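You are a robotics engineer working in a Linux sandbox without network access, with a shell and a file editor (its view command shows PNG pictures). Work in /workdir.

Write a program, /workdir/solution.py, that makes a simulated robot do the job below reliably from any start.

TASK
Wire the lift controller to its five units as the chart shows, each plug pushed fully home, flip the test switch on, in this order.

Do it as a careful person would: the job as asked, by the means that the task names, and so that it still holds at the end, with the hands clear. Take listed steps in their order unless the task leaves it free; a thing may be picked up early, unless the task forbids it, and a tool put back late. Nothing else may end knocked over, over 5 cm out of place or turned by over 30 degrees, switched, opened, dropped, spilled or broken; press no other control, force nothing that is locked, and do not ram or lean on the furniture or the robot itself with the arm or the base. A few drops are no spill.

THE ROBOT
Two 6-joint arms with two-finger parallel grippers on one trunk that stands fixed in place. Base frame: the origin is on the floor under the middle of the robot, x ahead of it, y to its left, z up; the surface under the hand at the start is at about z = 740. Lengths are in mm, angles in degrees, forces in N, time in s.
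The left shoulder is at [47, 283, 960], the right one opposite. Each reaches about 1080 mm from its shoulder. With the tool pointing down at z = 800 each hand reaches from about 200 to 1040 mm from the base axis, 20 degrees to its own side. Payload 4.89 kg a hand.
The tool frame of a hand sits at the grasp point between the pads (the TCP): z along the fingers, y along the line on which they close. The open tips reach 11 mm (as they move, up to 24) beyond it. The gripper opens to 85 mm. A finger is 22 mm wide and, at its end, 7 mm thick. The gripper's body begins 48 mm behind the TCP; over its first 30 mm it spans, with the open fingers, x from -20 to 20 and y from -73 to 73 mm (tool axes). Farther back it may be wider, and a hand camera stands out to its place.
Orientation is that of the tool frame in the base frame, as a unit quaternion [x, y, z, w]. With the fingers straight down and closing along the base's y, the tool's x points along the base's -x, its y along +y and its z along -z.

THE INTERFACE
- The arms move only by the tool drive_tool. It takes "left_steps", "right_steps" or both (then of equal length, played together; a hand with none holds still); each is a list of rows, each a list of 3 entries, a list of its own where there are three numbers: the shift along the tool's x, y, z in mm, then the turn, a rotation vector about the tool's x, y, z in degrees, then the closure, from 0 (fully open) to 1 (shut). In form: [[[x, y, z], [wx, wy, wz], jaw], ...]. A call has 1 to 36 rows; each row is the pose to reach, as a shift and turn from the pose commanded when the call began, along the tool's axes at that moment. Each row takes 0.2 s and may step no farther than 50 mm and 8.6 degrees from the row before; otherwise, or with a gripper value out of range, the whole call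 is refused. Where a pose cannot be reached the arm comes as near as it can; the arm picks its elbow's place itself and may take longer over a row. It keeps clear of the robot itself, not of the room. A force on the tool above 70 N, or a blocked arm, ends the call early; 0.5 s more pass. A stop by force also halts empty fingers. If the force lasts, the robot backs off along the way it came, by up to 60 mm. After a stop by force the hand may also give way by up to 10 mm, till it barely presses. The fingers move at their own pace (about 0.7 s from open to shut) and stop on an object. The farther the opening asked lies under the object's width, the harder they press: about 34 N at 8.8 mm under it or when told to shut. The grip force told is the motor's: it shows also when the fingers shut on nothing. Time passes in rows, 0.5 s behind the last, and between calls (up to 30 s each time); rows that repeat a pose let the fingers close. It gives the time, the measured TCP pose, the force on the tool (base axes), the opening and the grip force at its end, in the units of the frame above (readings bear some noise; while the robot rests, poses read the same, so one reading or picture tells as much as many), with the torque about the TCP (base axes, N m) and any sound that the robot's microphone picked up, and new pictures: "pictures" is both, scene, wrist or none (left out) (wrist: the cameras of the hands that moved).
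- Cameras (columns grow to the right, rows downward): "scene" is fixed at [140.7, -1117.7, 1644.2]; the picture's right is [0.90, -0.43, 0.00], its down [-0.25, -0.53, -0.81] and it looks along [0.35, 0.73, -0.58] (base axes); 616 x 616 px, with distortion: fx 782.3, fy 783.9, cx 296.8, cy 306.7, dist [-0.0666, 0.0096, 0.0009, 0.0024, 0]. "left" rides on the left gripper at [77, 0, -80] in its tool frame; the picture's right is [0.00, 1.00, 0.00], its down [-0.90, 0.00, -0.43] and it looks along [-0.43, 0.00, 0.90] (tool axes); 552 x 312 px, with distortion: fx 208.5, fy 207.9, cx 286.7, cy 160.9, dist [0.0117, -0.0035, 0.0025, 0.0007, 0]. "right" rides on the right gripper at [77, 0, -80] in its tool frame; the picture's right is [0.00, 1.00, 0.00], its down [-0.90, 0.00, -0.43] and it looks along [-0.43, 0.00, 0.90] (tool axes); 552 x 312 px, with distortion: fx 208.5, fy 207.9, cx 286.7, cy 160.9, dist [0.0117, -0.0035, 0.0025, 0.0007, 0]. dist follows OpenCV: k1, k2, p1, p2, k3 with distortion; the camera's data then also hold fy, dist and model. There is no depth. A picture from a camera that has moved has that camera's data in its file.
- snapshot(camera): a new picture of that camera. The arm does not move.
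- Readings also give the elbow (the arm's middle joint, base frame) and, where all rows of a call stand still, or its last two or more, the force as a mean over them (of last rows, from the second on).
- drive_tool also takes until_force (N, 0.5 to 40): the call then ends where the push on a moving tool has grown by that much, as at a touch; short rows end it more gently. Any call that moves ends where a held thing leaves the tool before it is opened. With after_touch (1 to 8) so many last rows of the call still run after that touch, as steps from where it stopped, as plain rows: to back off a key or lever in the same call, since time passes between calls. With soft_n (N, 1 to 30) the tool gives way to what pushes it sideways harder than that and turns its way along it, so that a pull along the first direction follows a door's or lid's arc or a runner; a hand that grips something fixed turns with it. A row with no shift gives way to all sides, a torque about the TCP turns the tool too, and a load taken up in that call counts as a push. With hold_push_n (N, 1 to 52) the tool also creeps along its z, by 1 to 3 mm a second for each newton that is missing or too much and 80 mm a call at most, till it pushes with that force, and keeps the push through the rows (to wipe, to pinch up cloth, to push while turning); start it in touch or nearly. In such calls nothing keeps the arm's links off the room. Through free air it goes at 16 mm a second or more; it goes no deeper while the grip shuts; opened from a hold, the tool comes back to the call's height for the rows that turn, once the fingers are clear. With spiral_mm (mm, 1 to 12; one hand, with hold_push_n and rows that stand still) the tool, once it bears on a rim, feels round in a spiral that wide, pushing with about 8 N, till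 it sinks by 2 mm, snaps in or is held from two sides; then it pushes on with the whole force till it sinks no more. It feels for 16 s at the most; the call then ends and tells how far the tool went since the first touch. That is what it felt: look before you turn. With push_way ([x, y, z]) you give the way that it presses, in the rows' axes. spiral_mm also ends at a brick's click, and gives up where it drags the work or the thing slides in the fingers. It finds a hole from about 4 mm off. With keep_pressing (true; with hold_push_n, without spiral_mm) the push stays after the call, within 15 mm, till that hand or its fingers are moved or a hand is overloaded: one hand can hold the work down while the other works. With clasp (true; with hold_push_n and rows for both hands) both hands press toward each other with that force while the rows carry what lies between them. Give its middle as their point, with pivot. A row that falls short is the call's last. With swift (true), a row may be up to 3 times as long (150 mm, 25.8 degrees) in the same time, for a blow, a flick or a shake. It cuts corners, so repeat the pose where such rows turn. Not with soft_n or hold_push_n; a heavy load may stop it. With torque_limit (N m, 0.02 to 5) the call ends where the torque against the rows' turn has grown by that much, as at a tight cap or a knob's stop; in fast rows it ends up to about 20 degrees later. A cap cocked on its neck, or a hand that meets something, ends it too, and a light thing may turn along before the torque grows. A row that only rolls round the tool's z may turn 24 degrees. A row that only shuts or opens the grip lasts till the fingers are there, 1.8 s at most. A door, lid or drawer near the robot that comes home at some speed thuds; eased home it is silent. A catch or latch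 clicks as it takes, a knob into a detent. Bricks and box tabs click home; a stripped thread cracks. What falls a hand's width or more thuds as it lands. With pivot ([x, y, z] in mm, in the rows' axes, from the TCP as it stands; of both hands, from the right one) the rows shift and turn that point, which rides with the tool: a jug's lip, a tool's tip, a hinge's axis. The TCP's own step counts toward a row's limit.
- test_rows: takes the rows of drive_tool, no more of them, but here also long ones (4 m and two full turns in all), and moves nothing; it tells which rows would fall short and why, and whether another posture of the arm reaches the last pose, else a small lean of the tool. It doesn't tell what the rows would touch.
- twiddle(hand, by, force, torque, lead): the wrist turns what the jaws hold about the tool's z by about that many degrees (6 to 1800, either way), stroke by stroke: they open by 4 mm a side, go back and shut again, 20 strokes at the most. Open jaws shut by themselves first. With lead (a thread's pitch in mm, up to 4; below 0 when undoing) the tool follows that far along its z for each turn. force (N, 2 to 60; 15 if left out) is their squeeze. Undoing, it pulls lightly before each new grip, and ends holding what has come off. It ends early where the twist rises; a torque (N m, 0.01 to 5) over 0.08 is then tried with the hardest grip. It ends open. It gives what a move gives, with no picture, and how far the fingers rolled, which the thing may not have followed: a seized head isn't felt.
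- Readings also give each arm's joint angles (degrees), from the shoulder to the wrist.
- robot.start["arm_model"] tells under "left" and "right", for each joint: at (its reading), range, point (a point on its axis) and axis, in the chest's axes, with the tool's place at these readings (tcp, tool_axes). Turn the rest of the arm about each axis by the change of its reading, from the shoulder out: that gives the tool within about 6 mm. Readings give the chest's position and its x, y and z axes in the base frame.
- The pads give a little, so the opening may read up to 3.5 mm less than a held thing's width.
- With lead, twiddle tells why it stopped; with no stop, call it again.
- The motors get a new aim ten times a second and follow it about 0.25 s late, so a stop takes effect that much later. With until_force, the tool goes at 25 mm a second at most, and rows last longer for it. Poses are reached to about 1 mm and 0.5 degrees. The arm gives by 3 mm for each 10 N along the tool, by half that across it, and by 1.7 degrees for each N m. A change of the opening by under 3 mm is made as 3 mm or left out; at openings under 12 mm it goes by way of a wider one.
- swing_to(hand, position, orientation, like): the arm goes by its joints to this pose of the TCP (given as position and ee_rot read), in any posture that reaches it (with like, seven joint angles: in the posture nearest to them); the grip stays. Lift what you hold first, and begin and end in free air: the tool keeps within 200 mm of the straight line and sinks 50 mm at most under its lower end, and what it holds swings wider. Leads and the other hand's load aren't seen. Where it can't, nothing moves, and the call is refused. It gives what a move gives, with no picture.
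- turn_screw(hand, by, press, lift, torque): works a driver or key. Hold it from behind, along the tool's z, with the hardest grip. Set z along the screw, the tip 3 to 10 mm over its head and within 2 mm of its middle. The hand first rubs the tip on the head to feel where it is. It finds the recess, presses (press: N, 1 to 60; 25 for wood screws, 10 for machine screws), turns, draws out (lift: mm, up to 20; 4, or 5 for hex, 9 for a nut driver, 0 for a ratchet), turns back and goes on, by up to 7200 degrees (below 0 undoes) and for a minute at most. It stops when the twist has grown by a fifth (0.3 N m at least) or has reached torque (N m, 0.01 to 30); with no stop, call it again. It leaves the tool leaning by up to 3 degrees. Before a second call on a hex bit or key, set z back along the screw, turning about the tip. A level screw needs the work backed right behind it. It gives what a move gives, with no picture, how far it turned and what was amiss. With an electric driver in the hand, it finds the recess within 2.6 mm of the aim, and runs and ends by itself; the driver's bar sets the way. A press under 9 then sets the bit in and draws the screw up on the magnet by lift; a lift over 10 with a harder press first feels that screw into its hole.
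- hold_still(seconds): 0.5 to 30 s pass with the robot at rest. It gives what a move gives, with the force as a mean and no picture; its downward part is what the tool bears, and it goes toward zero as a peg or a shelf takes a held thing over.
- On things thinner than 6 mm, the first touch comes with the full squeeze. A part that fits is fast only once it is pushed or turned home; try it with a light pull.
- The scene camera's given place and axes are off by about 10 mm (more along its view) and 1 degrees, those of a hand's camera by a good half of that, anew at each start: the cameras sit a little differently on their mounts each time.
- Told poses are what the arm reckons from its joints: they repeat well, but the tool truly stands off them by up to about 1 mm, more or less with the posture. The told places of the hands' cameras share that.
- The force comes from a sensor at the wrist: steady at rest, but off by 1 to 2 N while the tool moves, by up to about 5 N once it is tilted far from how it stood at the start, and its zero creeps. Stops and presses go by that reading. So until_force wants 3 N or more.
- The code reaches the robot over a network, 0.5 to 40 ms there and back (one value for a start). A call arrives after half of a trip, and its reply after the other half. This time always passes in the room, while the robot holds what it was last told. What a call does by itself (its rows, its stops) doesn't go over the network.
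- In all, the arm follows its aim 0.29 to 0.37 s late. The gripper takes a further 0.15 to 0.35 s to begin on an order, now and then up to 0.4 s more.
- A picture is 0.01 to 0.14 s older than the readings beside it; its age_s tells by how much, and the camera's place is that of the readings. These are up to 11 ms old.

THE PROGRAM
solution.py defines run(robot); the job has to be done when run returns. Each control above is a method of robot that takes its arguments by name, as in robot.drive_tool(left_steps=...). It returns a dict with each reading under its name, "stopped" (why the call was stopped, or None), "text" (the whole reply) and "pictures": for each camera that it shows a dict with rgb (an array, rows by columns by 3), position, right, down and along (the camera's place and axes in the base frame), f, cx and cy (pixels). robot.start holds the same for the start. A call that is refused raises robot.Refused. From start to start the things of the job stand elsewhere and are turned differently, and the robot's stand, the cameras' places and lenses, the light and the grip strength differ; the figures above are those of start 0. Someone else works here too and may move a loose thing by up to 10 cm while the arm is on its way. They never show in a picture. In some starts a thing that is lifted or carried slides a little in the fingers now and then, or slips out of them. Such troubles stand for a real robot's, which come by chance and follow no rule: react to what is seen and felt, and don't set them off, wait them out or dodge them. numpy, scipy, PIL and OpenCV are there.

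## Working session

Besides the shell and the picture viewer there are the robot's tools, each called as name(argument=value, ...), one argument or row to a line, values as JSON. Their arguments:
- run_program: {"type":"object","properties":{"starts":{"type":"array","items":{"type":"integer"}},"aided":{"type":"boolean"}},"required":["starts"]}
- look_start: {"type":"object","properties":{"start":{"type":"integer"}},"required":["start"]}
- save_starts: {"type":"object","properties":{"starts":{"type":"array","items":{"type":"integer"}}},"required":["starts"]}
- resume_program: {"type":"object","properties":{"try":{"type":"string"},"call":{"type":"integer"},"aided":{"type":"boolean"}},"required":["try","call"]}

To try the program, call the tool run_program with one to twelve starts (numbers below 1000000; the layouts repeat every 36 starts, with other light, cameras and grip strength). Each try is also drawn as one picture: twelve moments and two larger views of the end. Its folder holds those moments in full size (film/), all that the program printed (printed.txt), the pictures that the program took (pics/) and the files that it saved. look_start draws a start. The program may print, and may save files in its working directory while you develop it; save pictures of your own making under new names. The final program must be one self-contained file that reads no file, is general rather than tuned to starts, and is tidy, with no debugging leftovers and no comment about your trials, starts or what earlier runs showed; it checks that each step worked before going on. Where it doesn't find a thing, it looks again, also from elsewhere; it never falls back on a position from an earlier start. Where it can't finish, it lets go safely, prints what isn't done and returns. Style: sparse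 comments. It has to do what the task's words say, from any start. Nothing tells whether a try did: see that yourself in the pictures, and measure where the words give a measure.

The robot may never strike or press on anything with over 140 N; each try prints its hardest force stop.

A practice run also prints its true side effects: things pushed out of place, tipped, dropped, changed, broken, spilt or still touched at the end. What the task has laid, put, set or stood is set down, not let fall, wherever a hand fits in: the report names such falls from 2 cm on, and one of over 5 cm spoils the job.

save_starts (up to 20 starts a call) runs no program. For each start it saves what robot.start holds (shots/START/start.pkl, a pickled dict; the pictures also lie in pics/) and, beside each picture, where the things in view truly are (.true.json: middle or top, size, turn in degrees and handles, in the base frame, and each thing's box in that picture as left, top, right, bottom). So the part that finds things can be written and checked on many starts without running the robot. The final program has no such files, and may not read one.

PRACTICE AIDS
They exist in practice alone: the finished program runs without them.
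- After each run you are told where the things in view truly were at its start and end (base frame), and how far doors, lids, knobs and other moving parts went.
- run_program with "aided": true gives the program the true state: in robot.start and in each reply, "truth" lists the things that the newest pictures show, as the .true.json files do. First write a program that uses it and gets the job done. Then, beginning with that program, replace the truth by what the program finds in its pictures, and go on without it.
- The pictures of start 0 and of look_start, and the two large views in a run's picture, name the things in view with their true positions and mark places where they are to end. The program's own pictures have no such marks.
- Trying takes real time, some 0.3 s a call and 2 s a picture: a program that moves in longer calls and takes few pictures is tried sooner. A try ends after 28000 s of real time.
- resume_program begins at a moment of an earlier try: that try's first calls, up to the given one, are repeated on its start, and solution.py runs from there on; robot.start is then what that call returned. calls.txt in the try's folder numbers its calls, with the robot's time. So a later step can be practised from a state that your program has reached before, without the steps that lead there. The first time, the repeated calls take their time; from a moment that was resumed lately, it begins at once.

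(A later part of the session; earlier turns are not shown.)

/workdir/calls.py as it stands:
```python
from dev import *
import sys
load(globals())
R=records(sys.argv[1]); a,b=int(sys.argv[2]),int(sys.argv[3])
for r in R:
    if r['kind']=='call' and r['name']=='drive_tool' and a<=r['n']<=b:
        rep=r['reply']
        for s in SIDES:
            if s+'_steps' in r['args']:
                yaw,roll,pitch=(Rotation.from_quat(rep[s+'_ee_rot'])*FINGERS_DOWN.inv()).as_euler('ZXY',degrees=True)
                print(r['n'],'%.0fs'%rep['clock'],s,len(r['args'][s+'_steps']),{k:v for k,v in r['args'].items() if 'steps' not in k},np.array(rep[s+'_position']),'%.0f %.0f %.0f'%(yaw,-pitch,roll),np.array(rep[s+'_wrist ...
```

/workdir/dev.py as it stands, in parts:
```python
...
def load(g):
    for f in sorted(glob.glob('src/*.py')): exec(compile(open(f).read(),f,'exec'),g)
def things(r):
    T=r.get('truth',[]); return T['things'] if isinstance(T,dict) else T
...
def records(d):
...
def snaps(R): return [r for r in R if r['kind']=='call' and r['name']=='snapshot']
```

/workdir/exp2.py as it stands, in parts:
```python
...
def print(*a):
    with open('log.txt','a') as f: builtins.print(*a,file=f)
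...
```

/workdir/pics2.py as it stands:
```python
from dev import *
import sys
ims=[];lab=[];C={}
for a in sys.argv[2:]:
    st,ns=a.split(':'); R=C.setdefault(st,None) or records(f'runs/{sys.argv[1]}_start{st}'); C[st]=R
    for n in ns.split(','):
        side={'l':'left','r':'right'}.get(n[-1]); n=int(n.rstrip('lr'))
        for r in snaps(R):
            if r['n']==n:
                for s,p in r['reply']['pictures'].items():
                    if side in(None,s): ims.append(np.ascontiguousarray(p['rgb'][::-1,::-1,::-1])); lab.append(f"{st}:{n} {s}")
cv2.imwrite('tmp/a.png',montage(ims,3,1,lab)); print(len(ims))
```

```bash
cd /workdir && python3 brief.py 013 | sed 's/ ang / @/; s/ short / s/; s/ bite / b/; s/ g14.[6-9]\/[0-9.]*//; s/ plug:/:/' | cut -c1-330 | head -c 29000
```

```text
##### runs/013_start0

11 32s JOYSTICK purple left: s-0.06 b4.75 @89,13,-0 e-0.2 e-1.8 P(3.6:9 4.4:14 4.7:15 5.1:18) <snap> P(5.2:11 5.2:18 6.1:22 9.8:17) seat -0.2
33 72s TILT blue right: s-0.34 b6.89 @-87,3,0 e-1.4 e-1.2 <snap> P(4.8:13 5.2:15 7.1:14 7.8:15) seat -1.8
51 113s BEACON orange left: s-0.2 b1.18 @79,3,-18 e1.2 LAYDOWN
62 145s BEACON orange left: s1.2 b4.37 @78,8,0 e0.4 e-0.2 P(3.3:6 4.6:10 5.1:13 5.5:15) <snap> P(5.6:12 6.0:18 8.6:15 10.4:16) seat -0.2
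83 185s port 4 red left: s0.36 b6.22 @92,3,-0 e0.2 e-1.4 P(2.9:6 4.1:10 4.4:13 4.9:16) <snap> P(5.0:10 5.0:16 5.9:20 9.5:17) seat -0.4
106 239s port 3 orange right: s0.76 b5.79 @-103,3,0 e2.0 e1.8 <snap> P(6.4:8 7.4:11 9.1:10 11.2:11) seat 0.8
125 287s port 1 purple right: s3.96 b2.67 @-80,3,0 e-0.4 e-1.2 P(2.7:6 3.9:8 4.5:11 5.6:16) <snap> P(5.7:9 5.7:14 7.9:14 9.7:16) seat 0.4
149 338s HORN green right: s0.26 b6.32 @-81,3,-0 e-0.0 e0.2 <snap> P(6.0:11 6.3:14 8.8:11 10.2:11) seat -1.2
167 381s STOP red right: s-0.44 b6.99 @-95,3,0 e-1.2 e-1.2 <snap> P(3.7:10 5.4:11 6.9:12 8.0:11) seat -1.0
184 420s port 2 blue left: s0.36 b6.24 @117,3,-0 e-0.8 e-1.8 <snap> P(5.2:7 5.9:9 8.3:10 10.3:10) seat -0.6
203 465s port 5 green right: s3.66 b2.96 @129,3,0 e0.8 e1.0 P(3.6:8 4.8:11 5.4:14 5.8:16) <snap> P(5.9:7 5.9:15 6.1:17 10.2:13) seat -0.6
225 511s inspection: seat -0.8 seat -2.0 seat -1.6 seat -0.6 seat -1.0 seat -0.4 seat 0.2 seat -0.0 seat -0.6 seat -0.6 <click> STOP(the torque grew by the amount asked;) turned [-45.39 -0.41 0.08] [0.04, 0.02, 0.5] END [] True (555s)
##### runs/013_start1

10 29s JOYSTICK purple left: s0.71 b2.1 @92,13,-5 e-0.4 e-0.6 P(-0.3:4 -0.3:10 -0.3:14 -0.2:17) ! spiral [ 8.29 -0.38 2.31] <snap> P(4.3:13 4.4:19 5.0:23 8.1:19) seat -0.0
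32 78s STOP red right: s0.46 b6.14 @-87,3,-0 e-0.0 e-0.0 P(3.4:7 4.6:10 5.3:13 5.8:15) <snap> P(5.8:4 5.8:12 6.1:17 9.4:12) seat -0.8
52 122s BEACON orange right tow: tow orange [ 688.66 -114.95 764. ] [65.65 0. 0. ] -> [ 603.81 -199.8 765.5 ] [55.81 0. 0. ] 1.0 1.0
64 154s HORN green right tow: tow green [ 675.52 -210.08 764. ] [-57.48 0. 0. ] -> [ 515.52 -210.08 765.5 ] [-22.36 0. 0. ] 0.89 0.0
75 186s TILT blue right: s2.36 b4.21 @-84,3,-0 e-1.2 e-1.4 <snap> P(3.4:5 4.8:7 6.4:9 8.3:9) seat -1.2
93 224s BEACON orange left: s3.2 b2.46 @70,8,-0 e2.6 e3.2 <snap> P(4.4:7 5.4:10 7.5:11 9.2:10) seat -0.6
111 259s port 3 orange right: s-0.34 b6.92 @-86,3,0 e0.8 e0.4 P(2.3:9 3.2:12 3.7:15 4.2:17) <snap> P(4.1:10 4.3:18 4.9:21 8.5:17) seat -0.6
134 311s port 2 blue left: s0.26 b6.34 @93,3,0 e-0.6 e0.2 P(4.6:8 5.5:12 5.7:13 6.4:16) <snap> P(6.4:7 6.4:9 6.5:16 10.2:12) seat -0.2
157 360s HORN green right: s4.06 b2.49 @-46,3,0 e-0.4 e0.2 P(5.5:7 5.9:11 6.3:12 7.0:15) <snap> P(7.0:7 7.0:9 7.4:16 10.2:15) seat -0.6
179 399s port 1 purple right: s0.2 b0.89 @-90,3,18 g14.4/38.7 e-0.2 LAYDOWN
192 439s port 4 red right: s-0.14 b6.73 @88,3,-0 e1.4 e-0.0 P(7.5:11 8.3:15 9.1:14 9.4:15) <snap> P(9.4:7 9.4:10 9.8:15 11.6:16) seat 0.2
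216 488s port 5 green left: s0.16 b6.42 @108,3,0 e0.2 e1.8 P(5.4:12 5.7:14 5.7:15 6.2:18) <snap> P(6.2:13 6.4:19 8.9:16 10.3:18) seat -0.2
241 545s port 1 purple right: s3.66 b2.9 @-105,3,-0 e1.0 e1.0 P(4.6:2 6.6:11 6.6:14 7.3:15) <snap> P(10.4:30 11.7:33 11.8:37 14.9:32) seat -0.0
268 598s inspection: seat -1.6 seat -1.8 seat -1.2 seat -0.8 seat -1.0 seat -1.6 seat -1.0 seat 0.6 seat -1.8 seat -1.8 <click> STOP(the torque grew by the amount asked;) turned [-45.28 0.15 -0.06] [-0.25, -0.34, 0.38] END [] False (680s)
##### runs/013_start11

11 30s JOYSTICK purple left: s-0.16 b4.76 @155,13,0 e-0.4 e-1.4 <snap> P(5.1:7 6.1:9 7.4:9 10.1:9) seat 0.2
28 74s port 2 blue left: s0.26 b6.32 @64,3,0 e-0.0 e-0.6 P(2.9:6 3.9:10 4.9:12 5.6:16) <snap> P(5.6:9 5.8:17 6.4:21 9.9:15) seat -0.4
51 126s port 1 purple left tow: tow purple [797.62 98.49 764. ] [-69.46 0. 0. ] -> [615.75 203.49 765.5 ] [-49.04 0. 0. ] 0.97 -3.5
63 161s HORN green right: s-0.38 b5.16 @-87,3,5 e-0.0 e-1.0 P(2.9:5 4.3:8 5.1:13 5.5:15) <snap> P(5.6:9 5.9:17 6.4:21 10.1:15) seat -0.4
84 205s STOP red right: s-0.14 b6.75 @-91,3,0 e0.2 e-1.2 P(4.8:10 5.3:13 5.8:15 5.9:16) <snap> P(5.9:7 5.9:13 6.5:18 9.8:15) seat -0.0
105 250s TILT blue right: s3.26 b3.33 @-55,3,0 e-1.8 e-3.0 <snap> P(4.8:7 5.8:10 8.3:9 9.3:10) seat -0.0
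123 283s port 3 orange left: s1.56 b5.03 @-1,3,0 e0.2 e0.8 P(4.5:2 6.5:9 7.4:13 7.7:15) <snap> P(7.7:10 7.9:16 10.1:18 11.9:17) seat 0.8
147 327s port 1 purple left: s3.36 b3.22 @4,3,0 e3.0 e2.6 P(0.8:1 4.4:0 5.1:10 5.1:16) P(10.4:32 11.7:32 13.2:33 15.7:33) seat -8.6 LAYDOWN
181 400s port 5 green left: s0.04 b3.71 @98,3,-9 e-0.2 e-0.8 P(1.1:2 3.3:8 4.2:11 4.7:16) <snap> P(4.7:14 5.5:19 6.2:23 10.1:18) seat -0.0
204 453s BEACON orange left: s-0.7 b6.32 @52,8,0 e0.8 e0.2 P(3.4:8 4.5:12 5.0:15 5.5:17) <snap> P(5.5:2 5.5:16 7.6:16 9.7:15) seat -0.2
224 494s port 4 red left: s2.76 b3.79 @106,3,0 e0.2 e-1.2 <snap> P(5.3:11 6.9:12 8.2:12 9.1:13) seat -0.4
245 542s port 1 purple left: s1.16 b5.45 @-61,3,0 e-0.2 ! tension [ 1.9 -5.2 -1.6] ! tension [ 2.7 -7.7 -1.9] CARRYSTOP 14.9 [ 2.7 -7.7 -1.9] LAYDOWN ! tension [ 5.2 -9.3 -2.5] CARRYSTOP 14.9 [ 5.2 -9.3 -2.5] ! giving way [ 5.2 -9.3 -0. ]
261 582s port 1 purple left:
265 590s port 1 purple left tow: tow purple [637.75 194.84 764. ] [-99.86 0. 0. ] -> [637.75 404.84 765.5 ] [-127.89 0. 0. ] 0.92 -1.0
277 629s port 1 purple left: s3.06 b3.55 @-46,3,0 e0.4 e0.4 <snap> P(5.7:12 6.4:14 7.5:12 8.8:12) seat -0.6
295 666s inspection: seat -0.4 seat -1.0 seat -1.0 seat -0.0 seat -1.2 seat -1.4 seat -0.6 seat -0.6 seat -0.8 seat -0.6 END [] False (702s)
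##### runs/013_start2

10 30s HORN green right: s0.36 b6.24 @-84,3,-0 e-0.8 e-0.2 P(3.1:8 4.4:10 5.0:14 5.5:16) <snap> P(5.5:12 5.5:15 8.2:14 10.1:16) seat 0.2
31 74s port 2 blue left: s0.16 b6.43 @89,3,0 e-0.4 e1.2 P(4.1:8 5.2:11 5.6:15 6.3:17) <snap> P(6.4:9 6.4:16 8.9:14 10.7:15) seat 0.2
55 126s JOYSTICK purple left: s-0.16 b2.65 @87,3,-13 e-0.6 LAYDOWN
66 160s BEACON orange left: s0.1 b5.47 @89,8,-0 e1.0 e3.2 <snap> P(3.7:3 6.4:8 8.2:9 10.1:9) seat -1.2
82 196s JOYSTICK purple left: s-0.56 b5.08 @87,13,0 e-1.0 e0.2 <snap> P(4.5:9 6.3:11 7.4:11 9.1:11) seat -0.2
99 236s STOP red right: s-0.04 b6.62 @-90,3,0 e-0.2 e0.2 P(3.3:8 4.7:11 5.1:13 5.5:16) <snap> P(5.6:11 5.8:17 8.5:13 10.1:16) seat 0.2
120 286s TILT blue right: s-0.44 b7.01 @-85,3,-0 e-0.8 e-0.8 P(3.3:7 4.3:12 4.6:14 5.0:16) <snap> P(5.0:5 5.0:11 5.2:17 8.9:11) seat -0.4
140 331s port 3 orange right: s7.06 b-0.47 @-94,3,0 g22.4/0.6
150 353s port 4 red left: s-0.34 b6.89 @100,3,-0 e-2.0 e-0.6 P(2.9:8 3.9:11 4.6:15 4.8:16) <snap> P(4.9:10 4.9:16 5.6:21 9.7:14) seat 0.2
173 406s port 3 orange right tow: tow orange [ 694.71 -164.8 764. ] [-93.82 0. 0. ] -> [ 669.71 -121.5 765.5 ] [-68.26 0. 0. ] 0.96 0.5
183 435s port 3 orange right: s0.06 b6.49 @-71,3,0 e0.4 e0.6 <snap> P(4.1:4 5.3:7 6.9:9 9.2:9) seat 0.2
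201 478s port 1 purple left tow: tow purple [703.01 -58.98 764. ] [-80.3 0. 0. ] -> [554.52 89.51 765.5 ] [-47.24 0. 0. ] 0.92 0.0 ! tension [ 2.1 -1.3 -0.7]
214 518s port 1 purple left: s-0.14 b6.73 @-88,3,0 e-0.4 e-1.0 P(3.3:7 4.3:10 4.8:14 5.1:15) <snap> P(5.1:13 5.7:18 6.4:21 9.8:16) seat -0.0
237 568s port 5 green left: s0.16 b6.42 @92,3,0 e-0.4 e1.2 P(3.4:8 4.4:11 4.8:13 5.3:16) <snap> P(5.3:11 5.4:17 5.9:21 9.9:16) seat -0.4
258 621s inspection: seat -0.4 seat -0.2 seat 0.4 seat -0.6 seat -0.8 seat -0.2 seat 0.2 seat -0.0 seat -2.0 seat -0.6 <click> STOP(the torque grew by the amount asked;) turned [-45.54 0.13 -0.32] [-0.01, 0.03, 0.59] END [] True (670s)
##### runs/013_start24

10 29s STOP red right: s-0.04 b6.64 @-87,3,-0 e0.4 e-0.2 P(2.9:7 3.4:10 4.4:13 4.8:16) <snap> P(4.9:11 5.2:17 5.7:20 9.0:16) seat -0.8
31 76s BEACON orange right tow: tow orange [685.32 -44.37 764. ] [69.52 0. 0. ] -> [ 536.83 -192.86 765.5 ] [56.67 0. 0. ] 1.0 1.5
43 112s JOYSTICK purple left: s-0.63 b3.92 @88,3,-9 e-0.2 LAYDOWN
55 144s JOYSTICK purple left: s-0.16 b4.77 @84,13,0 e-0.6 e-1.0 P(4.3:9 5.3:12 5.8:14 6.3:16) <snap> P(6.3:5 6.2:12 7.8:14 9.4:14) seat -0.4
77 186s BEACON orange left: s0.7 b0.48 @58,3,-18 g14.4/32.0 e1.0 LAYDOWN
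88 216s BEACON orange left: s0.2 b5.38 @68,8,-0 e0.8 e1.2 <snap> P(6.8:13 8.5:12 9.3:12 10.9:12) seat -0.0
107 254s TILT blue right: s0.16 b6.44 @-91,3,-0 e-0.4 e-1.0 P(3.5:7 4.4:10 4.8:13 5.6:16) <snap> P(5.5:10 5.7:16 8.4:16 10.1:16) seat 0.2
128 298s port 4 red left: s3.56 b3.02 @85,3,-0 e0.2 e0.4 <snap> P(7.3:13 8.1:12 9.2:13 10.2:13) seat -1.4
149 344s port 1 purple left tow: tow purple [698.46 140.71 764. ] [-83.09 0. 0. ] -> [593.46 322.58 765.5 ] [-74.08 0. 0. ] 0.93 0.0
159 378s port 5 green left: s-0.24 b6.83 @65,3,-0 e-0.2 e-0.6 <snap> P(5.5:6 6.3:8 8.4:10 10.1:10) seat -0.2
178 421s port 3 orange right: s0.36 b6.23 @-82,3,-0 e0.8 e0.4 P(3.3:7 3.9:10 4.5:14 4.7:15) <snap> P(4.7:13 5.6:18 8.1:14 9.9:15) seat -0.2
201 468s HORN green right: s0.26 b6.32 @-60,3,0 e-0.4 e-0.6 P(4.3:8 4.8:12 5.5:15 5.8:16) <snap> P(5.8:7 5.7:13 7.7:14 9.4:14) seat -0.8
222 514s port 2 blue left: s3.76 b2.86 @115,3,1 e0.2 e-0.4 <snap> P(4.9:7 6.0:9 7.6:10 9.4:10) seat -1.0
242 558s port 1 purple left: s0.56 b6.02 @-75,3,0 e-0.0 ! tension [ 1.1 -3.4 -1.5] ! tension [ 2.5 -6.9 -2.6] ! tension [ 3.7 -9.3 -3.4] CARRYSTOP 14.8 [ 3.7 -9.3 -3.4] LAYDOWN ! tension [ 4.7 -5.5 -2.2] ! tension [ 5. -3.8 -2.5] ! tension [ 6.4 -4.9 -2.7] CARRYSTOP 14.8 [ 6.4 -4.9 -2.7] ! giving way [ 6.4 -4.9 -0. ]
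261 602s port 1 purple left: s-0.04 b6.64 @-58,3,0 e-0.0 ! tension [ 1.4 -5. -2.4] ! tension [ 1.6 -7.8 -2.4] CARRYSTOP 14.8 [ 1.6 -7.8 -2.4] LAYDOWN ! tension [ 3.7 -7.8 -3.1] CARRYSTOP 14.8 [ 3.7 -7.8 -3.1] ! giving way [ 3.7 -7.8 -0. ]
277 640s port 1 purple left tow: tow purple [571.11 183.16 764. ] [-97.54 0. 0. ] -> [625.46 386. 765.5 ] [-116.27 0. 0. ] 0.96 0.5 ! tension [ 1.8 -4.8 -1.4] ! tension [ 2.7 -6.9 -1.5] ! tension [ 3.3 -9. -1.7] ! giving way [ 3.3 -9. -0. ]
293 681s port 1 purple left:
296 691s port 1 purple left tow: tow purple [638.42 161.28 764. ] [-81.23 0. 0. ] -> [638.42 281.28 765.5 ] [-84.65 0. 0. ] 0.92 -1.0
307 724s port 1 purple left: s3.26 b3.32 @-43,3,-0 e0.2 e0.8 P(4.5:3 6.2:9 6.7:13 7.7:15) <snap> P(7.8:5 7.8:11 7.8:17 10.6:14) seat 0.4
328 763s inspection: seat -1.2 seat -0.0 seat -0.8 seat -0.8 seat -3.2 seat -0.4 seat -0.2 seat -0.0 seat -0.4 seat -1.4
342 789s port 4 red press home: P(9.7:36 9.8:42 9.9:44 9.9:46) seat -1.4 seat -1.0
359 815s inspection: seat -1.4 seat -0.2 seat -1.2 seat -0.8 seat -1.4 seat -0.6 seat -0.0 seat -0.0 seat -0.4 seat -1.4 <click> STOP(the torque grew by the amount asked;) turned [-45.28 0.24 -0.27] [-0.09, -0.01, 0.43] END [] True (859s)
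##### runs/013_start3

10 29s STOP red right: s-0.64 b7.22 @-90,3,1 e-1.6 e-0.8 P(2.8:8 3.5:11 4.4:15 4.8:16) <snap> P(4.8:5 4.8:9 5.6:15 7.7:15) seat -1.0
30 74s port 3 orange left tow: tow orange [741.38 -3.47 764. ] [-62.79 0. 0. ] -> [559.52 101.53 765.5 ] [-37.72 0. 0. ] 0.95 3.5
42 109s port 3 orange right:
46 118s BEACON orange left: s0.1 b5.41 @92,8,-0 e-0.6 e0.4 P(2.7:8 3.7:12 4.3:14 4.4:15) <snap> P(4.4:5 4.5:12 4.6:16 8.2:12) seat -0.4
68 166s JOYSTICK purple left: s-0.16 b2.75 @86,3,-12 e-1.0 LAYDOWN
79 197s JOYSTICK purple left: s0.04 b4.54 @80,13,0 e-2.2 e-2.0 P(0.3:7 1.1:11 2.2:14 2.5:17) <snap> P(2.6:2 2.5:14 3.0:20 6.4:18) seat -2.2
99 236s TILT blue right: s3.16 b3.41 @-88,3,-0 e-0.6 e-0.8 P(2.4:8 3.6:11 4.0:14 4.4:15) <snap> P(4.5:10 4.8:18 5.1:20 8.4:17) seat -1.4
121 280s port 1 purple right: s0.36 b6.23 @-77,3,0 e-0.4 e-0.6 <snap> P(3.1:7 4.4:10 6.3:9 8.5:10) seat -1.0
140 326s HORN green right: s-0.14 b6.72 @-91,3,-0 e-0.4 e0.2 P(3.8:9 4.5:12 4.9:15 5.1:16) <snap> P(5.1:5 5.1:14 5.5:17 8.3:14) seat -1.8
160 369s port 3 orange right tow: tow orange [656.28 -18.81 764. ] [-24.28 0. 0. ] -> [696.28 -88.09 765.5 ] [45.72 0. 0. ] 0.96 0.0
172 401s port 3 orange right: s-0.54 b7.1 @20,3,-0 e0.2 e-0.6 P(-0.3:3 2.1:8 2.8:11 3.9:15) <snap> P(3.9:9 4.0:15 6.5:15 7.9:15) seat -0.8
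194 440s port 2 blue left: s0.56 b6.04 @89,3,-0 e-1.4 e0.2 P(3.4:8 4.4:12 4.8:13 5.6:16) <snap> P(5.5:3 5.7:16 8.4:13) seat -0.8
215 488s port 4 red right: s-0.04 b6.61 @100,3,0 e-0.4 e-0.6 P(2.1:10 2.7:12 3.8:14 4.3:17) <snap> P(4.3:11 4.3:18 6.2:17 8.0:17) seat -1.4
239 541s port 5 green right: s3.16 b3.42 @88,3,-0 e2.8 e3.0 <snap> P(4.4:8 5.6:10 7.6:10 9.9:10) seat -0.8
257 588s inspection: seat -1.2 seat -2.0 seat -1.8 seat -0.6 seat -1.2 seat -0.6 seat -2.2 seat -0.2 seat -0.4 seat -2.2 <click> STOP(the torque grew by the amount asked;) turned [-45.18 0.15 -0.06] [-0.1, 0.1, 0.46] END [] True (632s)
##### runs/013_start31

10 29s JOYSTICK purple left: s-0.49 b3.17 @85,13,-5 e-1.0 e-0.4 P(2.5:6 4.0:10 4.5:14 4.7:16) P(9.2:29 12.9:24 13.3:27 15.8:28) seat -4.4 seat -3.8
35 71s JOYSTICK purple press home: <snap> P(6.1:19 7.0:22 7.6:26 8.7:29) seat -2.8
47 89s JOYSTICK purple press home: P(8.8:27 9.0:31 9.4:38 14.0:28) seat -1.2 seat -1.2
62 111s TILT blue right: s-0.14 b6.72 @-87,3,-0 e-0.8 e-0.4 <snap> P(3.7:6 5.1:8 6.2:10 8.2:9) seat -1.4
78 147s BEACON orange left: s-0.5 b6.05 @95,8,0 e-0.2 e0.2 <snap> P(3.3:6 4.6:8 6.4:10 8.5:9) seat -1.0
94 184s STOP red right: s0.36 b6.24 @-77,3,0 e-0.2 e1.0 <snap> P(7.2:14 7.2:14 8.1:14 9.0:14) seat -0.8
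113 219s HORN green right: s0.36 b6.24 @-86,3,-0 e-0.8 e-0.0 <snap> P(4.5:8 6.1:11 7.3:11 9.4:10) seat -0.4
130 260s port 3 orange left:
134 268s port 1 purple right: s0.06 b6.5 @-95,3,-0 e-0.2 e-0.0 P(2.9:8 3.8:11 4.8:15 4.9:16) <snap> P(5.0:13 5.4:18 7.8:16 9.7:17) seat -0.0
157 317s port 3 orange left:
161 325s port 5 green right: s3.66 b2.94 @115,3,-0 e-0.0 ! tension [ 0.8 0.8 -0.3] ! tension [ 2. 3.8 -0.9] ! tension [ 2.5 7.2 -1.5] ! tension [ 3.2 8.9 -0.8] CARRYSTOP 14.8 [ 3.2  8.9 -0.8] LAYDOWN
179 375s port 3 orange left: NOPLUG
183 385s port 2 blue left: s-0.44 b7.0 @96,3,-0 e-1.8 e-1.0 <snap> P(4.1:9 4.8:11 7.1:10 8.7:11) seat -0.6
202 429s port 5 green right: s-0.34 b6.91 @93,3,-0 e-1.2 e-0.2 P(3.2:7 3.9:11 4.7:14 5.2:16) <snap> P(5.2:12 5.3:17 7.9:15 9.4:15) seat -0.2
225 478s port 4 red right: s-0.54 b7.12 @97,3,0 e-0.6 e-0.0 P(2.6:7 4.0:11 4.5:14 4.5:15) <snap> P(4.5:11 4.6:16 8.0:14 9.7:14) seat 0.2
248 528s port 3 orange right tow: tow orange [ 679.7 -209.61 764. ] [-78.52 0. 0. ] -> [ 644.35 -174.25 765.5 ] [-59.77 0. 0. ] 0.92 0.5
259 556s port 3 orange right: s-0.44 b7.01 @-61,3,-0 e-0.4 e-0.4 P(2.9:6 3.5:11 4.0:14 4.3:16) <snap> P(4.3:13 4.4:17 7.0:17 9.0:16) seat -0.4
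280 598s inspection: seat -1.6 seat -1.8 seat -0.2 seat 0.2 seat -0.0 seat -0.2 seat 0.2 seat -1.2 seat -1.2 seat -1.0 <click> STOP(the torque grew by the amount asked;) turned [-45.28 -0.3 0.12] [0.04, -0.01, 0.37] END [] True (644s)
##### runs/013_start4

10 29s JOYSTICK purple left: s-0.06 b4.62 @89,13,1 e-0.8 e0.2 P(2.6:8 4.1:11 4.8:14 5.2:16) <snap> P(5.2:6 5.2:12 7.2:12 9.3:11) seat -0.4
31 70s port 4 red left: s3.66 b2.9 @53,3,0 e0.4 e0.2 P(3.4:9 4.4:13 4.7:15 5.2:15) <snap> P(5.2:12 5.5:18 6.0:21 9.7:17) seat 0.4
56 118s port 3 orange right: s0.36 b6.24 @-93,3,-0 e0.8 e0.8 <snap> P(5.5:12 6.9:12 8.0:12 9.2:12) seat -1.0
76 169s BEACON orange left: s0.3 b2.47 @111,8,-9 e0.6 e2.0 <snap> P(6.2:14 7.7:13 8.6:13 9.9:13) seat -0.8
95 207s STOP red right: s-0.34 b6.93 @-84,3,0 e-0.4 e-1.2 <snap> P(5.3:12 5.6:13 7.9:11 9.0:10) seat -0.4
113 246s TILT blue right: s0.86 b5.73 @-85,3,0 e-0.0 e-0.6 <snap> P(4.6:9 5.4:11 8.2:10 9.9:10) seat 0.2
130 284s port 1 purple right: s0.32 b4.47 @-73,3,5 e-0.2 e-0.8 <snap> P(5.5:14 5.5:14 7.6:10 9.5:12) seat -0.6
150 330s HORN green right: s0.66 b5.93 @-94,3,0 e-0.4 e-1.2 P(2.8:9 3.9:12 4.7:15 4.9:16) <snap> P(4.9:7 4.9:11 5.0:16 8.1:14) seat -1.4
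171 373s port 5 green left: s-0.24 b6.83 @90,3,0 e-0.8 e-0.6 P(3.0:7 4.0:9 5.1:14 5.3:15) <snap> P(5.3:7 5.4:14 5.4:16 9.4:12) seat 0.2
193 427s port 2 blue left: s-0.44 b7.04 @84,3,0 e-0.4 e-0.6 P(2.9:8 3.9:11 5.0:15 5.4:16) <snap> P(5.3:12 5.4:17 7.5:14 9.3:14) seat 0.2
214 472s inspection: seat -0.8 seat -0.4 seat -2.0 seat -0.8 seat -1.0 seat -1.0 seat 0.2 seat 0.2 seat -0.8 seat -0.6 <click> STOP(the torque grew by the amount asked;) turned [-45.28 -0.51 0.04] [-0.14, -0.18, 0.34] END [] True (519s)
##### runs/013_start5

10 29s STOP red right: s-0.44 b7.01 @-92,3,-0 e-0.0 e-0.6 P(4.1:8 5.1:11 5.9:14 6.3:16) <snap> P(6.3:6 6.3:13 6.7:18 9.5:15) seat -1.4
31 77s port 2 blue left: s0.16 b6.43 @91,3,-0 e-0.4 e-1.2 <snap> P(6.4:14 7.5:14 8.5:14 9.2:14) seat -0.6
52 122s BEACON orange left: s0.3 b2.5 @79,8,-9 e0.8 e-0.2 P(3.2:6 4.4:10 5.0:13 5.7:15) <snap> P(5.7:11 5.8:16 8.4:14 10.0:15) seat -0.0
73 164s JOYSTICK purple left: s0.24 b4.33 @90,13,-0 e0.4 e-0.6 P(2.6:7 3.5:11 4.3:13 4.7:16) <snap> P(4.7:16 5.9:20 8.5:18 10.1:19) seat -0.0
95 209s TILT blue right: s0.86 b5.72 @-89,3,0 e-0.0 e-1.2 <snap> P(5.5:9 6.4:13 7.8:12 9.1:12) seat -1.0
113 250s port 3 orange right: s1.16 b5.43 @-113,3,-0 e0.8 e2.0 P(4.3:10 4.9:13 5.4:14 5.5:15) <snap> P(5.6:12 5.9:17 8.4:17 9.7:17) seat -0.4
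138 304s port 1 purple right: s-0.44 b6.98 @-78,3,0 e-0.6 e-0.8 P(3.1:7 3.5:11 4.7:13 5.0:15) <snap> P(5.0:10 5.4:16 6.0:20 8.9:16) seat -1.2
161 355s HORN green right: s2.86 b3.73 @-90,3,-0 e1.2 e1.6 <snap> P(6.4:8 7.3:11 9.7:10 11.2:10) seat -0.6
180 395s port 4 red right: s-0.34 b6.95 @106,3,0 e0.2 e-0.0 <snap> P(4.7:7 5.9:10 8.0:9 9.8:9) seat -0.0
199 440s port 5 green left: s3.36 b3.25 @86,3,0 e-3.6 e-3.8 LAYDOWN
214 500s port 5 green right: s3.16 b3.44 @86,3,-0 e0.4 e0.2 P(5.1:1 8.0:3 8.1:10 8.1:17) P(8.3:40 10.7:39 12.4:38 16.1:35) seat 7.8 LAYDOWN
248 583s port 5 green right: s0.26 b6.36 @30,3,0 e1.0 e1.0 <snap> P(5.4:10 6.1:14 8.0:11 9.9:10) seat -0.4
266 627s inspection: seat -1.6 seat -1.6 seat -0.8 seat -0.4 seat 0.2 seat -0.2 seat -1.8 seat -0.8 seat -0.6 seat -0.4 <click> STOP(the torque grew by the amount asked;) turned [-45.43 0.45 -0.18] [0.02, 0.04, 0.38] END [] False (700s)
##### runs/013_start6

13 34s port 3 orange right: s0.56 b6.01 @-99,3,0 e1.2 e0.6 P(3.0:8 4.1:11 4.5:14 4.8:16) <snap> P(4.8:11 5.0:17 6.0:21 8.7:18) seat -1.0
36 81s port 2 blue left: s0.26 b6.36 @92,3,0 e0.4 e-0.8 P(3.2:9 4.3:12 5.0:14 5.3:16) <snap> P(5.3:7 5.2:10 5.4:16 8.7:14) seat -1.6
58 133s port 1 purple right: s3.76 b2.83 @-94,3,-0 e-0.2 e-1.0 <snap> P(4.6:6 5.7:9 7.8:9 9.9:9) seat 0.4
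78 180s port 4 red left: s0.06 b6.51 @89,3,-0 e-0.2 e-1.8 <snap> P(3.6:9 4.9:12 5.6:14 7.8:10) seat -2.2
97 229s port 5 green right: s0.16 b6.45 @93,3,-0 e-0.2 e0.2 P(3.4:8 4.6:11 4.8:13 5.3:16) <snap> P(5.3:11 5.4:16 6.4:21 10.0:14) seat -0.4
120 284s STOP red right: s-0.14 b6.7 @-71,3,0 e-0.8 e-1.6 P(2.1:8 3.2:11 4.0:15 4.4:16) <snap> P(4.3:8 4.4:11 4.8:18 8.2:15) seat -1.0
140 324s HORN green right tow: tow green [ 747.44 -364. 764. ] [-52.45 0. 0. ] -> [ 592.89 -322.59 765.5 ] [-19.36 0. 0. ] 0.93 0.0
150 353s HORN green right: s0.16 b6.46 @-69,3,-0 e-0.4 e-0.8 P(4.1:8 4.9:12 5.5:15 5.7:16) <snap> P(5.7:8 5.8:13 6.2:18 9.3:12) seat -0.2
171 397s JOYSTICK purple left: s-0.16 b4.76 @109,13,0 e-0.2 e-1.8 P(3.0:6 3.8:10 4.8:13 5.2:16) <snap> P(5.3:17 6.4:21 9.2:18 10.7:18) seat -0.2
193 440s BEACON orange left: s-0.1 b2.98 @30,8,-9 e1.6 e1.0 P(4.3:9 5.6:14 5.9:15 6.4:17) <snap> P(6.4:3 6.4:10 6.5:16 8.9:15) seat -0.8
214 482s TILT blue left tow: tow blue [504.07 -56.83 764. ] [10.79 0. 0. ] -> [584.07 81.73 765.5 ] [8.92 0. 0. ] 0.47 3.0  no cord 19.5
223 501s TILT blue right tow: seat -0.2
224 504s inspection: seat -1.4 seat -0.0 seat -0.4 seat -0.6 seat -1.2 seat -1.4 seat -1.6 seat -0.8 seat -0.8 seat -0.4 <click> STOP(the torque grew by the amount asked;) turned [-45.28 -0.02 -0.26] [0.09, 0.02, 0.27] END [] True (550s)
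##### runs/013_start7

10 29s JOYSTICK purple left: s0.04 b4.75 @85,13,0 e-0.4 e-1.4 <snap> P(2.5:6 4.0:9 5.9:10 7.5:10) seat -2.0
26 63s STOP red right: s-0.34 b6.9 @-74,3,0 e-0.6 e-1.2 P(4.4:8 5.2:12 5.7:14 6.4:16) <snap> P(6.5:8 6.5:11 7.7:12 9.7:12) seat 0.2
47 108s port 1 purple right: s-0.34 b6.91 @-90,3,0 e-0.2 e-1.4 <snap> P(5.8:13 8.0:13 8.1:13 9.6:13) seat -0.6
68 157s BEACON orange left: s0.1 b5.49 @83,8,-0 e0.4 e0.6 P(2.8:8 3.6:11 4.2:14 4.7:17) <snap> P(4.7:11 4.5:16 5.4:21 9.4:16) seat -1.0
89 197s port 5 green left: s-0.04 b6.62 @85,3,0 e4.0 e4.4 LAYDOWN
103 248s port 5 green right: s0.36 b6.23 @-15,3,-0 e-0.0 e0.4 P(4.8:2 6.5:9 6.8:14 6.8:16) <snap> P(7.3:17 7.8:21 9.4:24 12.4:18) seat -0.2
127 291s TILT blue right: s1.96 b4.63 @-94,3,0 e-0.4 e-1.6 P(3.4:7 4.5:10 5.2:13 5.6:16) <snap> P(5.6:11 5.6:16 8.3:13 10.2:14) seat 0.2
149 334s HORN green right: s0.76 b5.83 @-94,3,0 e-0.0 e-0.2 P(4.7:9 5.5:12 5.9:14 6.5:17) <snap> P(6.5:11 6.7:18 9.2:13 10.8:14) seat -0.0
171 382s port 3 orange right: s-0.24 b6.81 @-89,3,0 e0.4 e-0.4 <snap> P(3.8:8 5.0:11 5.5:13 8.3:9) seat -1.0
190 429s port 4 red left: s1.66 b4.93 @111,3,0 g14.1/28.3 e-5.0 e-5.6 LAYDOWN
206 480s port 2 blue left: s2.96 b3.64 @38,3,-0 e0.4 e0.8 P(5.1:2 6.5:9 7.4:14 7.7:15) <snap> P(7.7:12 7.7:15 8.9:18 12.1:14) seat -0.4
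230 525s port 4 red right: s-0.04 b6.64 @86,3,0 e-0.0 e2.0 <snap> P(4.3:7 5.1:9 6.9:10 8.4:10) seat -0.6
246 563s inspection: seat -0.6 seat -0.0 seat -0.0 seat -1.4 seat -1.0 seat -1.2 seat -0.6 seat -0.6 seat -1.4 seat -2.4 <click> STOP(the torque grew by the amount asked;) turned [-45.28 -0.19 0.17] [0.2, 0.08, 0.34] END [] True (607s)
##### runs/013_start8

10 30s JOYSTICK purple left: s0.14 b4.6 @84,13,-0 e-0.4 e0.6 P(4.7:8 5.9:10 6.7:14 7.2:16) <snap> P(7.2:5 7.1:11 7.4:17 11.0:12) seat 0.2
31 70s port 2 blue left: s0.36 b6.17 @43,3,-0 e-0.8 e-1.2 <snap> P(4.5:7 6.0:10 6.8:11 9.1:11) seat -0.6
50 107s BEACON orange left: s-0.1 b5.66 @86,8,0 e1.4 e1.8 P(3.7:7 4.9:10 5.5:13 6.2:16) <snap> P(6.2:5 6.3:10 6.4:17 9.5:14) seat -0.8
70 148s STOP red right: s0.36 b6.21 @-78,3,-0 e-0.2 e0.4 <snap> P(4.9:10 5.9:14 8.1:10 9.4:11) seat -1.4
87 189s TILT blue right: s0.76 b5.84 @-92,3,-0 e-0.8 e0.2 <snap> P(4.8:8 6.0:11 8.0:10 9.6:11) seat -0.8
104 230s port 1 purple right: s-0.14 b6.69 @-86,3,-0 e-0.8 e-0.6 <snap> P(5.2:11 6.0:14 8.3:10 10.0:11) seat 1.0
124 278s HORN green right: s0.26 b6.32 @-87,3,0 e-1.2 e0.2 P(4.7:12 5.1:14 5.2:15 5.7:16) <snap> P(5.7:6 5.8:12 6.0:17 9.4:12) seat -1.0
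145 325s port 4 red left: s-0.04 b6.62 @90,3,-0 e-0.0 e0.4 <snap> P(4.6:7 5.7:9 8.0:9 9.7:10) seat -0.2
164 370s port 5 green left: s2.26 b4.35 @98,3,-0 e1.0 e1.2 P(2.9:6 4.1:9 5.0:13 5.2:15) <snap> P(5.3:12 5.3:15 6.1:19 9.9:15) seat -0.6
187 420s port 3 orange right: s4.36 b2.24 @-79,3,0 e-0.0 e0.6 P(3.3:8 4.3:10 5.0:14 5.3:16) <snap> P(5.3:8 5.3:10 5.5:17 8.9:15) seat -0.4
208 466s inspection: seat -1.6 seat -1.0 seat -0.8 seat -0.4 seat 0.4 seat -0.6 seat -2.2 seat 0.2 seat -1.2 seat -0.2 <click> STOP(the torque grew by the amount asked;) turned [-45.28 -0.21 -0.09] [0.05, 0.05, 0.3] END [] True (538s)
```

```bash
cd /workdir && cat > t19.py <<'EOF'
from dev import *
import sys
load(globals())
ys=np.array([90,345,45,-285,0,215,-45,-375,-90,-195]); names='p1 JOY p2 TILT p3 BEAC p4 STOP p5 HORN'.split()
for d in sorted(glob.glob(f'runs/{sys.argv[1]}*'))[:int(sys.argv[2])]:
    R=records(d); print(d); H={}; minx=(999,)
    sw=[t for r in snaps(R) for t in things(r['reply']) if t['name']=='test switch'][0]['pivot']; X=sw[0]-50; Y=sw[1]+75
    for r in snaps(R):
        for t in things(r['reply']):
            if 'plug' in t['name']:
                c=np.array(t['centre']); k=np.argmin(abs(ys+Y-c[1]))
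                minx=min(minx,(c[0],c[2],t['name'],r['n']))
                if abs(c[0]-X+18)<5 and abs(c[2]-785)<4 and abs(ys[k]+Y-c[1])<4:
                    v=f"{c[0]-X+16:.0f}/{t['tilt']}"; L=H.setdefault(k,[])
                    if not L or L[-1]!=v: L.append(v)
    print('  minx',minx,'X',X,' | '.join(names[k]+' '+' '.join(H[k][:3]+['..']+H[k][-1:]) for k in sorted(H)))
EOF
python3 t19.py 011 3; python3 t19.py 013 12
```

```text
runs/011_start0
  minx (np.float64(479.0), np.float64(747.0), 'red plug', 1) X 765.0 JOY -3/85 -4/94 -4/98 .. -5/93 | p2 0/89 .. 0/89 | TILT -1/89 -1/90 -1/91 .. -1/92 | p3 0/90 0/91 .. 0/91 | BEAC -1/87 -1/90 -1/91 .. -1/92 | STOP -1/88 -1/89 -1/90 .. -1/90 | HORN -1/89 -1/90 -1/91 .. -1/91
runs/011_start11
  minx (np.float64(588.0), np.float64(748.0), 'purple plug', 1) X 865.0 JOY 0/88 0/90 0/91 .. 0/92 | p2 -1/86 -1/87 -1/88 .. -1/91 | TILT -1/88 -1/89 -1/90 .. -1/92 | p3 -1/87 -1/88 -1/89 .. -1/92 | BEAC 0/88 -1/89 -1/90 .. -1/94 | p4 -1/88 -1/91 .. -1/91 | STOP -1/87 -1/88 -1/89 .. -1/91 | HORN -1/86 -1/89 -1/91 .. -1/92
runs/011_start2
  minx (np.float64(529.0), np.float64(748.0), 'red plug', 39) X 815.0 JOY 0/90 0/91 -1/88 .. -1/90 | p2 -1/89 -1/90 -1/91 .. -1/92 | TILT -1/89 -1/91 -1/93 .. -1/92 | p3 -1/89 0/88 -1/89 .. -1/91 | BEAC 0/90 0/91 .. 0/91 | p4 0/89 0/90 0/91 .. -1/93 | STOP -1/89 -1/90 -1/91 .. -1/91 | HORN -1/88 -1/89 -1/90 .. -1/93
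runs/013_start0
  minx (np.float64(479.0), np.float64(747.0), 'red plug', 1) X 765.0 p1 0/90 .. 0/90 | JOY 0/90 0/91 .. 0/91 | p2 -1/90 .. -1/90 | TILT -2/91 -2/92 .. -2/92 | p3 -1/87 -1/90 -1/91 .. -1/91 | BEAC 0/91 .. 0/91 | p4 -1/90 -1/91 .. -1/91 | STOP -1/91 .. -1/91 | p5 -1/90 .. -1/90 | HORN -1/90 -1/91 .. -1/91
runs/013_start1
  minx (np.float64(457.0), np.float64(747.0), 'red plug', 1) X 765.0 p1 0/89 .. 0/89 | JOY -1/87 -1/88 -1/90 .. -1/91 | p2 -1/90 -1/91 .. -1/91 | TILT -1/90 -1/91 -1/92 .. -1/92 | p3 -1/90 -1/91 -1/92 .. -1/92 | BEAC -1/89 -1/91 -1/92 .. -1/92 | p4 -1/88 -1/89 -1/90 .. -1/90 | STOP -1/90 -1/91 -1/92 .. -1/92 | p5 -1/93 -1/92 -1/91 .. -1/91 | HORN -1/89 -1/90 -1/91 .. -1/91
runs/013_start11
  minx (np.float64(588.0), np.float64(748.0), 'purple plug', 1) X 865.0 p1 -2/88 .. -2/88 | JOY 0/89 0/90 0/91 .. 0/92 | p2 -1/90 -1/91 -1/92 .. -1/92 | TILT -1/89 -1/90 -1/91 .. -1/92 | p3 -1/87 -1/88 -1/89 .. -1/93 | BEAC 0/90 0/91 0/92 .. 0/92 | p4 -1/90 -1/91 -1/92 .. -1/92 | STOP -1/90 -1/92 -1/91 .. -1/91 | p5 0/90 0/89 .. 0/89 | HORN -1/90 -1/91 -1/92 .. -1/92
runs/013_start2
  minx (np.float64(530.0), np.float64(747.0), 'red plug', 1) X 815.0 p1 -1/88 -1/89 .. -1/89 | JOY 0/90 0/91 0/90 .. 0/91 | p2 0/90 0/91 .. 0/91 | TILT -1/91 -1/93 -1/92 .. -1/92 | p3 -1/88 -1/89 .. -1/89 | BEAC -1/90 -1/91 -1/92 .. -1/93 | p4 0/91 -1/91 -1/92 .. -1/92 | STOP 0/90 -1/91 .. -1/91 | p5 -1/90 .. -1/90 | HORN 0/90 0/91 .. 0/91
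runs/013_start24
  minx (np.float64(508.0), np.float64(747.0), 'red plug', 1) X 765.0 p1 -1/87 .. -1/87 | JOY -1/90 -1/91 -1/92 .. -1/92 | p2 -1/90 -1/91 -1/88 .. -1/88 | TILT 0/90 0/91 0/90 .. 0/90 | p3 0/91 0/90 -1/87 .. -1/91 | BEAC -1/90 0/91 -1/90 .. -1/91 | p4 -2/91 -2/92 -2/93 .. -1/92 | STOP -1/90 -1/91 -1/92 .. -1/91 | p5 -1/90 -1/89 .. -1/89 | HORN -1/90 .. -1/90
runs/013_start3
  minx (np.float64(546.0), np.float64(748.0), 'red plug', 146) X 815.0 p1 0/89 0/90 0/91 .. 0/91 | JOY -2/91 -2/92 -2/91 .. -2/91 | p2 -1/90 -1/91 .. -1/91 | TILT -2/91 -2/92 .. -2/92 | p3 0/90 0/91 .. 0/91 | BEAC 0/90 0/91 .. 0/91 | p4 -1/90 .. -1/90 | STOP -1/90 -1/91 -1/92 .. -1/92 | p5 0/90 .. 0/90 | HORN -2/90 -2/91 -2/92 .. -2/92
runs/013_start31
  minx (np.float64(555.0), np.float64(748.0), 'red plug', 1) X 815.0 p1 0/91 -1/90 -1/91 .. -1/91 | JOY -2/96 -2/94 -1/94 .. -1/91 | p2 0/91 .. 0/91 | TILT -2/90 -2/91 -2/92 .. -2/92 | p3 0/92 .. 0/92 | BEAC -1/90 -1/91 -1/88 .. -1/91 | p4 0/91 0/90 .. 0/90 | STOP -2/88 -2/89 -2/90 .. -2/91 | p5 0/90 .. 0/90 | HORN -1/90 .. -1/90
runs/013_start4
  minx (np.float64(499.0), np.float64(748.0), 'blue plug', 101) X 765.0 p1 0/90 .. 0/90 | JOY 0/90 .. 0/90 | p2 0/90 .. 0/90 | TILT 0/90 .. 0/90 | p3 -1/90 .. -1/90 | BEAC -1/90 -1/91 .. -1/91 | p4 -1/90 -1/91 .. -1/91 | STOP -1/90 -1/91 .. -1/91 | p5 -1/90 .. -1/90 | HORN -2/90 -2/91 .. -2/91
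runs/013_start5
  minx (np.float64(505.0), np.float64(747.0), 'red plug', 1) X 765.0 p1 -2/90 -1/90 .. -1/90 | JOY 0/90 0/91 0/90 .. 0/91 | p2 -1/90 -1/91 -1/92 .. -1/93 | TILT -2/90 -2/89 -2/90 .. -2/92 | p3 -1/90 .. -1/90 | BEAC 0/90 0/91 .. 0/91 | p4 0/90 .. 0/90 | STOP -2/90 -2/91 -2/92 .. -2/92 | p5 -1/89 .. -1/89 | HORN -1/90 -1/91 -1/92 .. -1/92
runs/013_start6
  minx (np.float64(465.0), np.float64(511.0), 'blue plug', 95) X 815.0 p1 -1/90 -1/91 .. -1/91 | JOY 0/91 .. 0/91 | p2 -2/90 -2/91 -2/92 .. -2/92 | p3 -2/90 -2/91 -2/92 .. -2/92 | BEAC -2/89 .. -2/89 | p4 -2/90 .. -2/90 | STOP -1/90 -1/91 .. -1/91 | p5 -1/90 -1/91 .. -1/91 | HORN -1/90 .. -1/90
runs/013_start7
  minx (np.float64(514.0), np.float64(747.0), 'blue plug', 1) X 765.0 p1 -1/90 -1/91 .. -1/91 | JOY -1/90 -1/91 .. -1/91 | p2 -1/88 -1/89 .. -1/89 | TILT 0/90 0/91 .. 0/91 | p3 -2/90 .. -2/90 | BEAC -1/90 -1/91 0/91 .. 0/92 | p4 -1/89 .. -1/89 | STOP -1/90 -1/91 -1/92 .. -1/92 | p5 -1/86 -1/87 -1/88 .. -1/91 | HORN 0/91 .. 0/91
runs/013_start8
  minx (np.float64(483.0), np.float64(748.0), 'blue plug', 38) X 765.0 p1 0/90 .. 0/90 | JOY -1/90 -1/91 .. -1/91 | p2 -2/88 -2/89 -2/90 .. -2/93 | TILT -1/90 -1/91 -1/92 .. -1/92 | p3 -1/90 .. -1/90 | BEAC -1/90 -1/91 -1/92 .. -1/92 | p4 0/90 .. 0/90 | STOP -1/89 -1/90 -1/91 .. -1/91 | p5 -1/91 -1/90 .. -1/90 | HORN -1/90 -1/91 .. -1/91
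```

View /workdir/runs/013_start6/film.png

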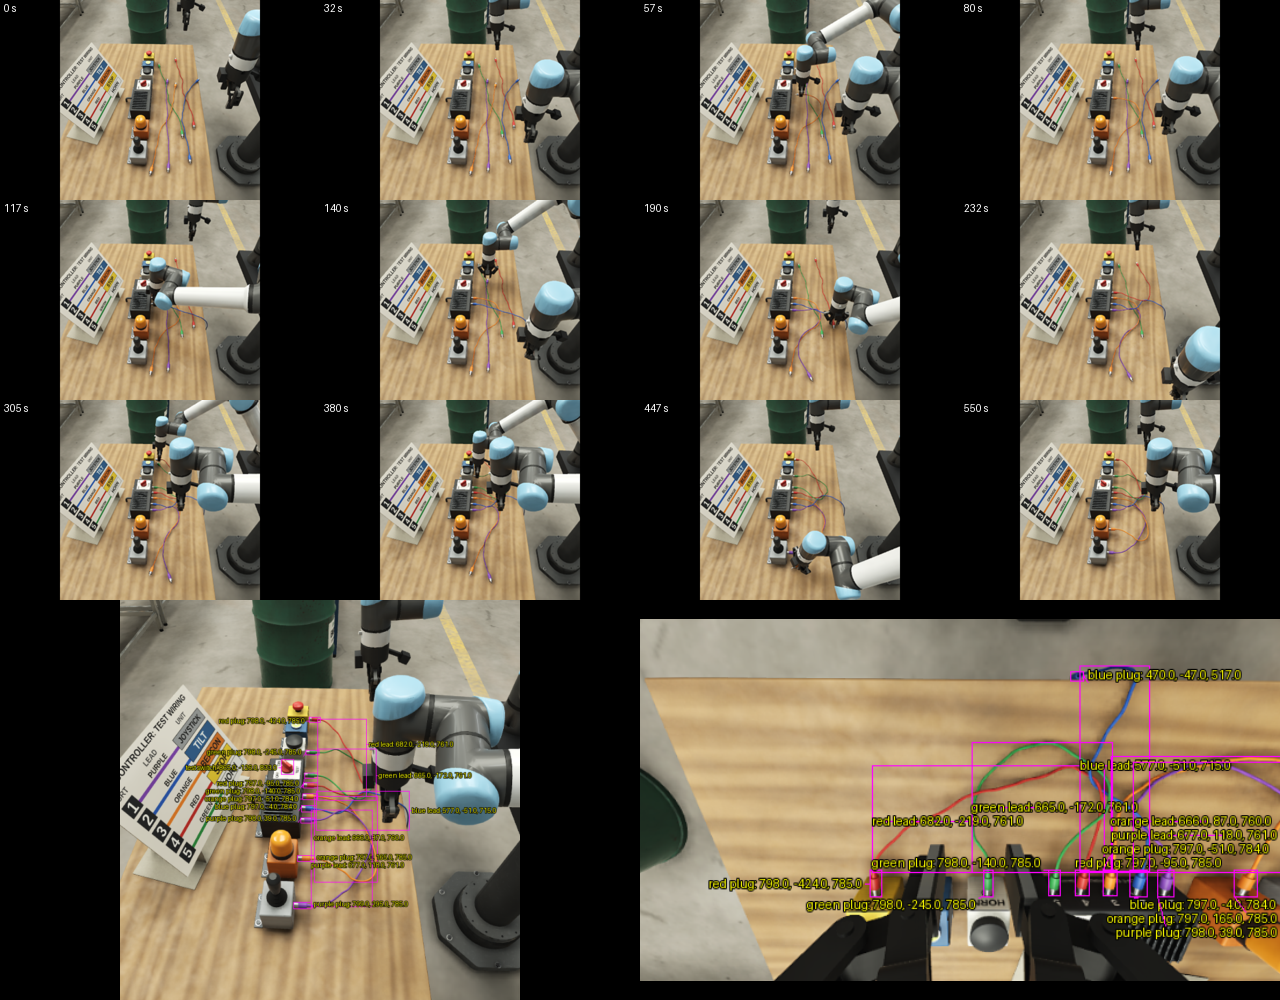

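```bash
cd /workdir && for s in 11 1 5 0; do grep -E "pointer|turned" runs/013_start$s/log.txt | cut -c1-200; done; python3 calls.py runs/013_start11 310 330 | tail -6; tail -3 runs/013_start11/log.txt | cut -c1-200;  python3 pics2.py 013 $(for s in 1 5; do echo -n "$s:"; grep pointer runs/013_start$s/log.txt | sed 's/^\[\([0-9]*\) .*/\1/' | tr '\n' ',' | sed 's/,$/ /'; done)
```

```text
[308 693s] pointer (np.float32(0.5550905), (array([914.48,  23.08, 847.  ]), 48.0))
[280 623s] pointer (np.float32(0.6825813), (array([ 813.75, -123.91,  847.  ]), 42.0))
[285 632s] turned [-45.28   0.15  -0.06] [-0.25, -0.34, 0.38]
[288 638s] pointer (np.float32(0.6509198), (array([ 806.74, -129.4 ,  847.  ]), -30.0))
[295 648s] pointer (np.float32(0.6192345), (array([ 806.24, -132.4 ,  847.  ]), -24.0))
[302 657s] pointer (np.float32(0.6002822), (array([ 805.24, -131.89,  847.  ]), -24.0))
[309 667s] pointer (np.float32(0.5533681), (array([ 806.74, -133.9 ,  847.  ]), -21.0))
[278 651s] pointer (np.float32(0.7503394), (array([ 814.95, -125.39,  847.  ]), 48.0))
[283 660s] turned [-45.43   0.45  -0.18] [0.02, 0.04, 0.38]
[286 665s] pointer (np.float32(0.6476035), (array([ 806.94, -131.37,  847.  ]), -30.0))
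[293 675s] pointer (np.float32(0.6053743), (array([ 806.94, -133.87,  847.  ]), -24.0))
[300 685s] pointer (np.float32(0.5956213), (array([ 806.94, -133.87,  847.  ]), -24.0))
[307 695s] pointer (0.55, None)
[237 536s] pointer (np.float32(0.7006346), (array([ 814.86, -126.57,  847.  ]), 48.0))
[242 545s] turned [-45.39  -0.41   0.08] [0.04, 0.02, 0.5]
[245 550s] pointer (np.float32(0.7261957), (array([ 814.36, -125.07,  847.  ]), -42.0))
310 696s left 17 {'until_force': 5} [901.   74.9 913.7] 40 2 -1 [ 0.1  0.3 -0.9] 31.7 
311 698s left 36 {'until_force': 4} [900.9  68.2 904. ] 41 2 -1 [ 0.3  0.3 -0.4] 31.7 
312 700s left 8 {} [ 663.5  320.5 1013.2] 0 -5 -0 [-0.8  0.1 -1.5] 31.7 
313 702s right 5 {} [ 664.3 -119.9 1013.5] 0 -5 -0 [ 0.9 -0.3  0.4] 28.1 
[310 696s]    >> ['left hand out of reach, approached as far as the arm can: row 3 (row 3: joint 3 at its end (1 is at the shoulder); short by 6.0 mm and 1.0 degrees)']
[311 698s]    >> ['left hand out of reach, approached as far as the arm can: row 7 (row 7: joint 3 at its end (1 is at the shoulder); short by 3.0 mm and 0.0 degrees)']
[313 702s] END [] False
10
```

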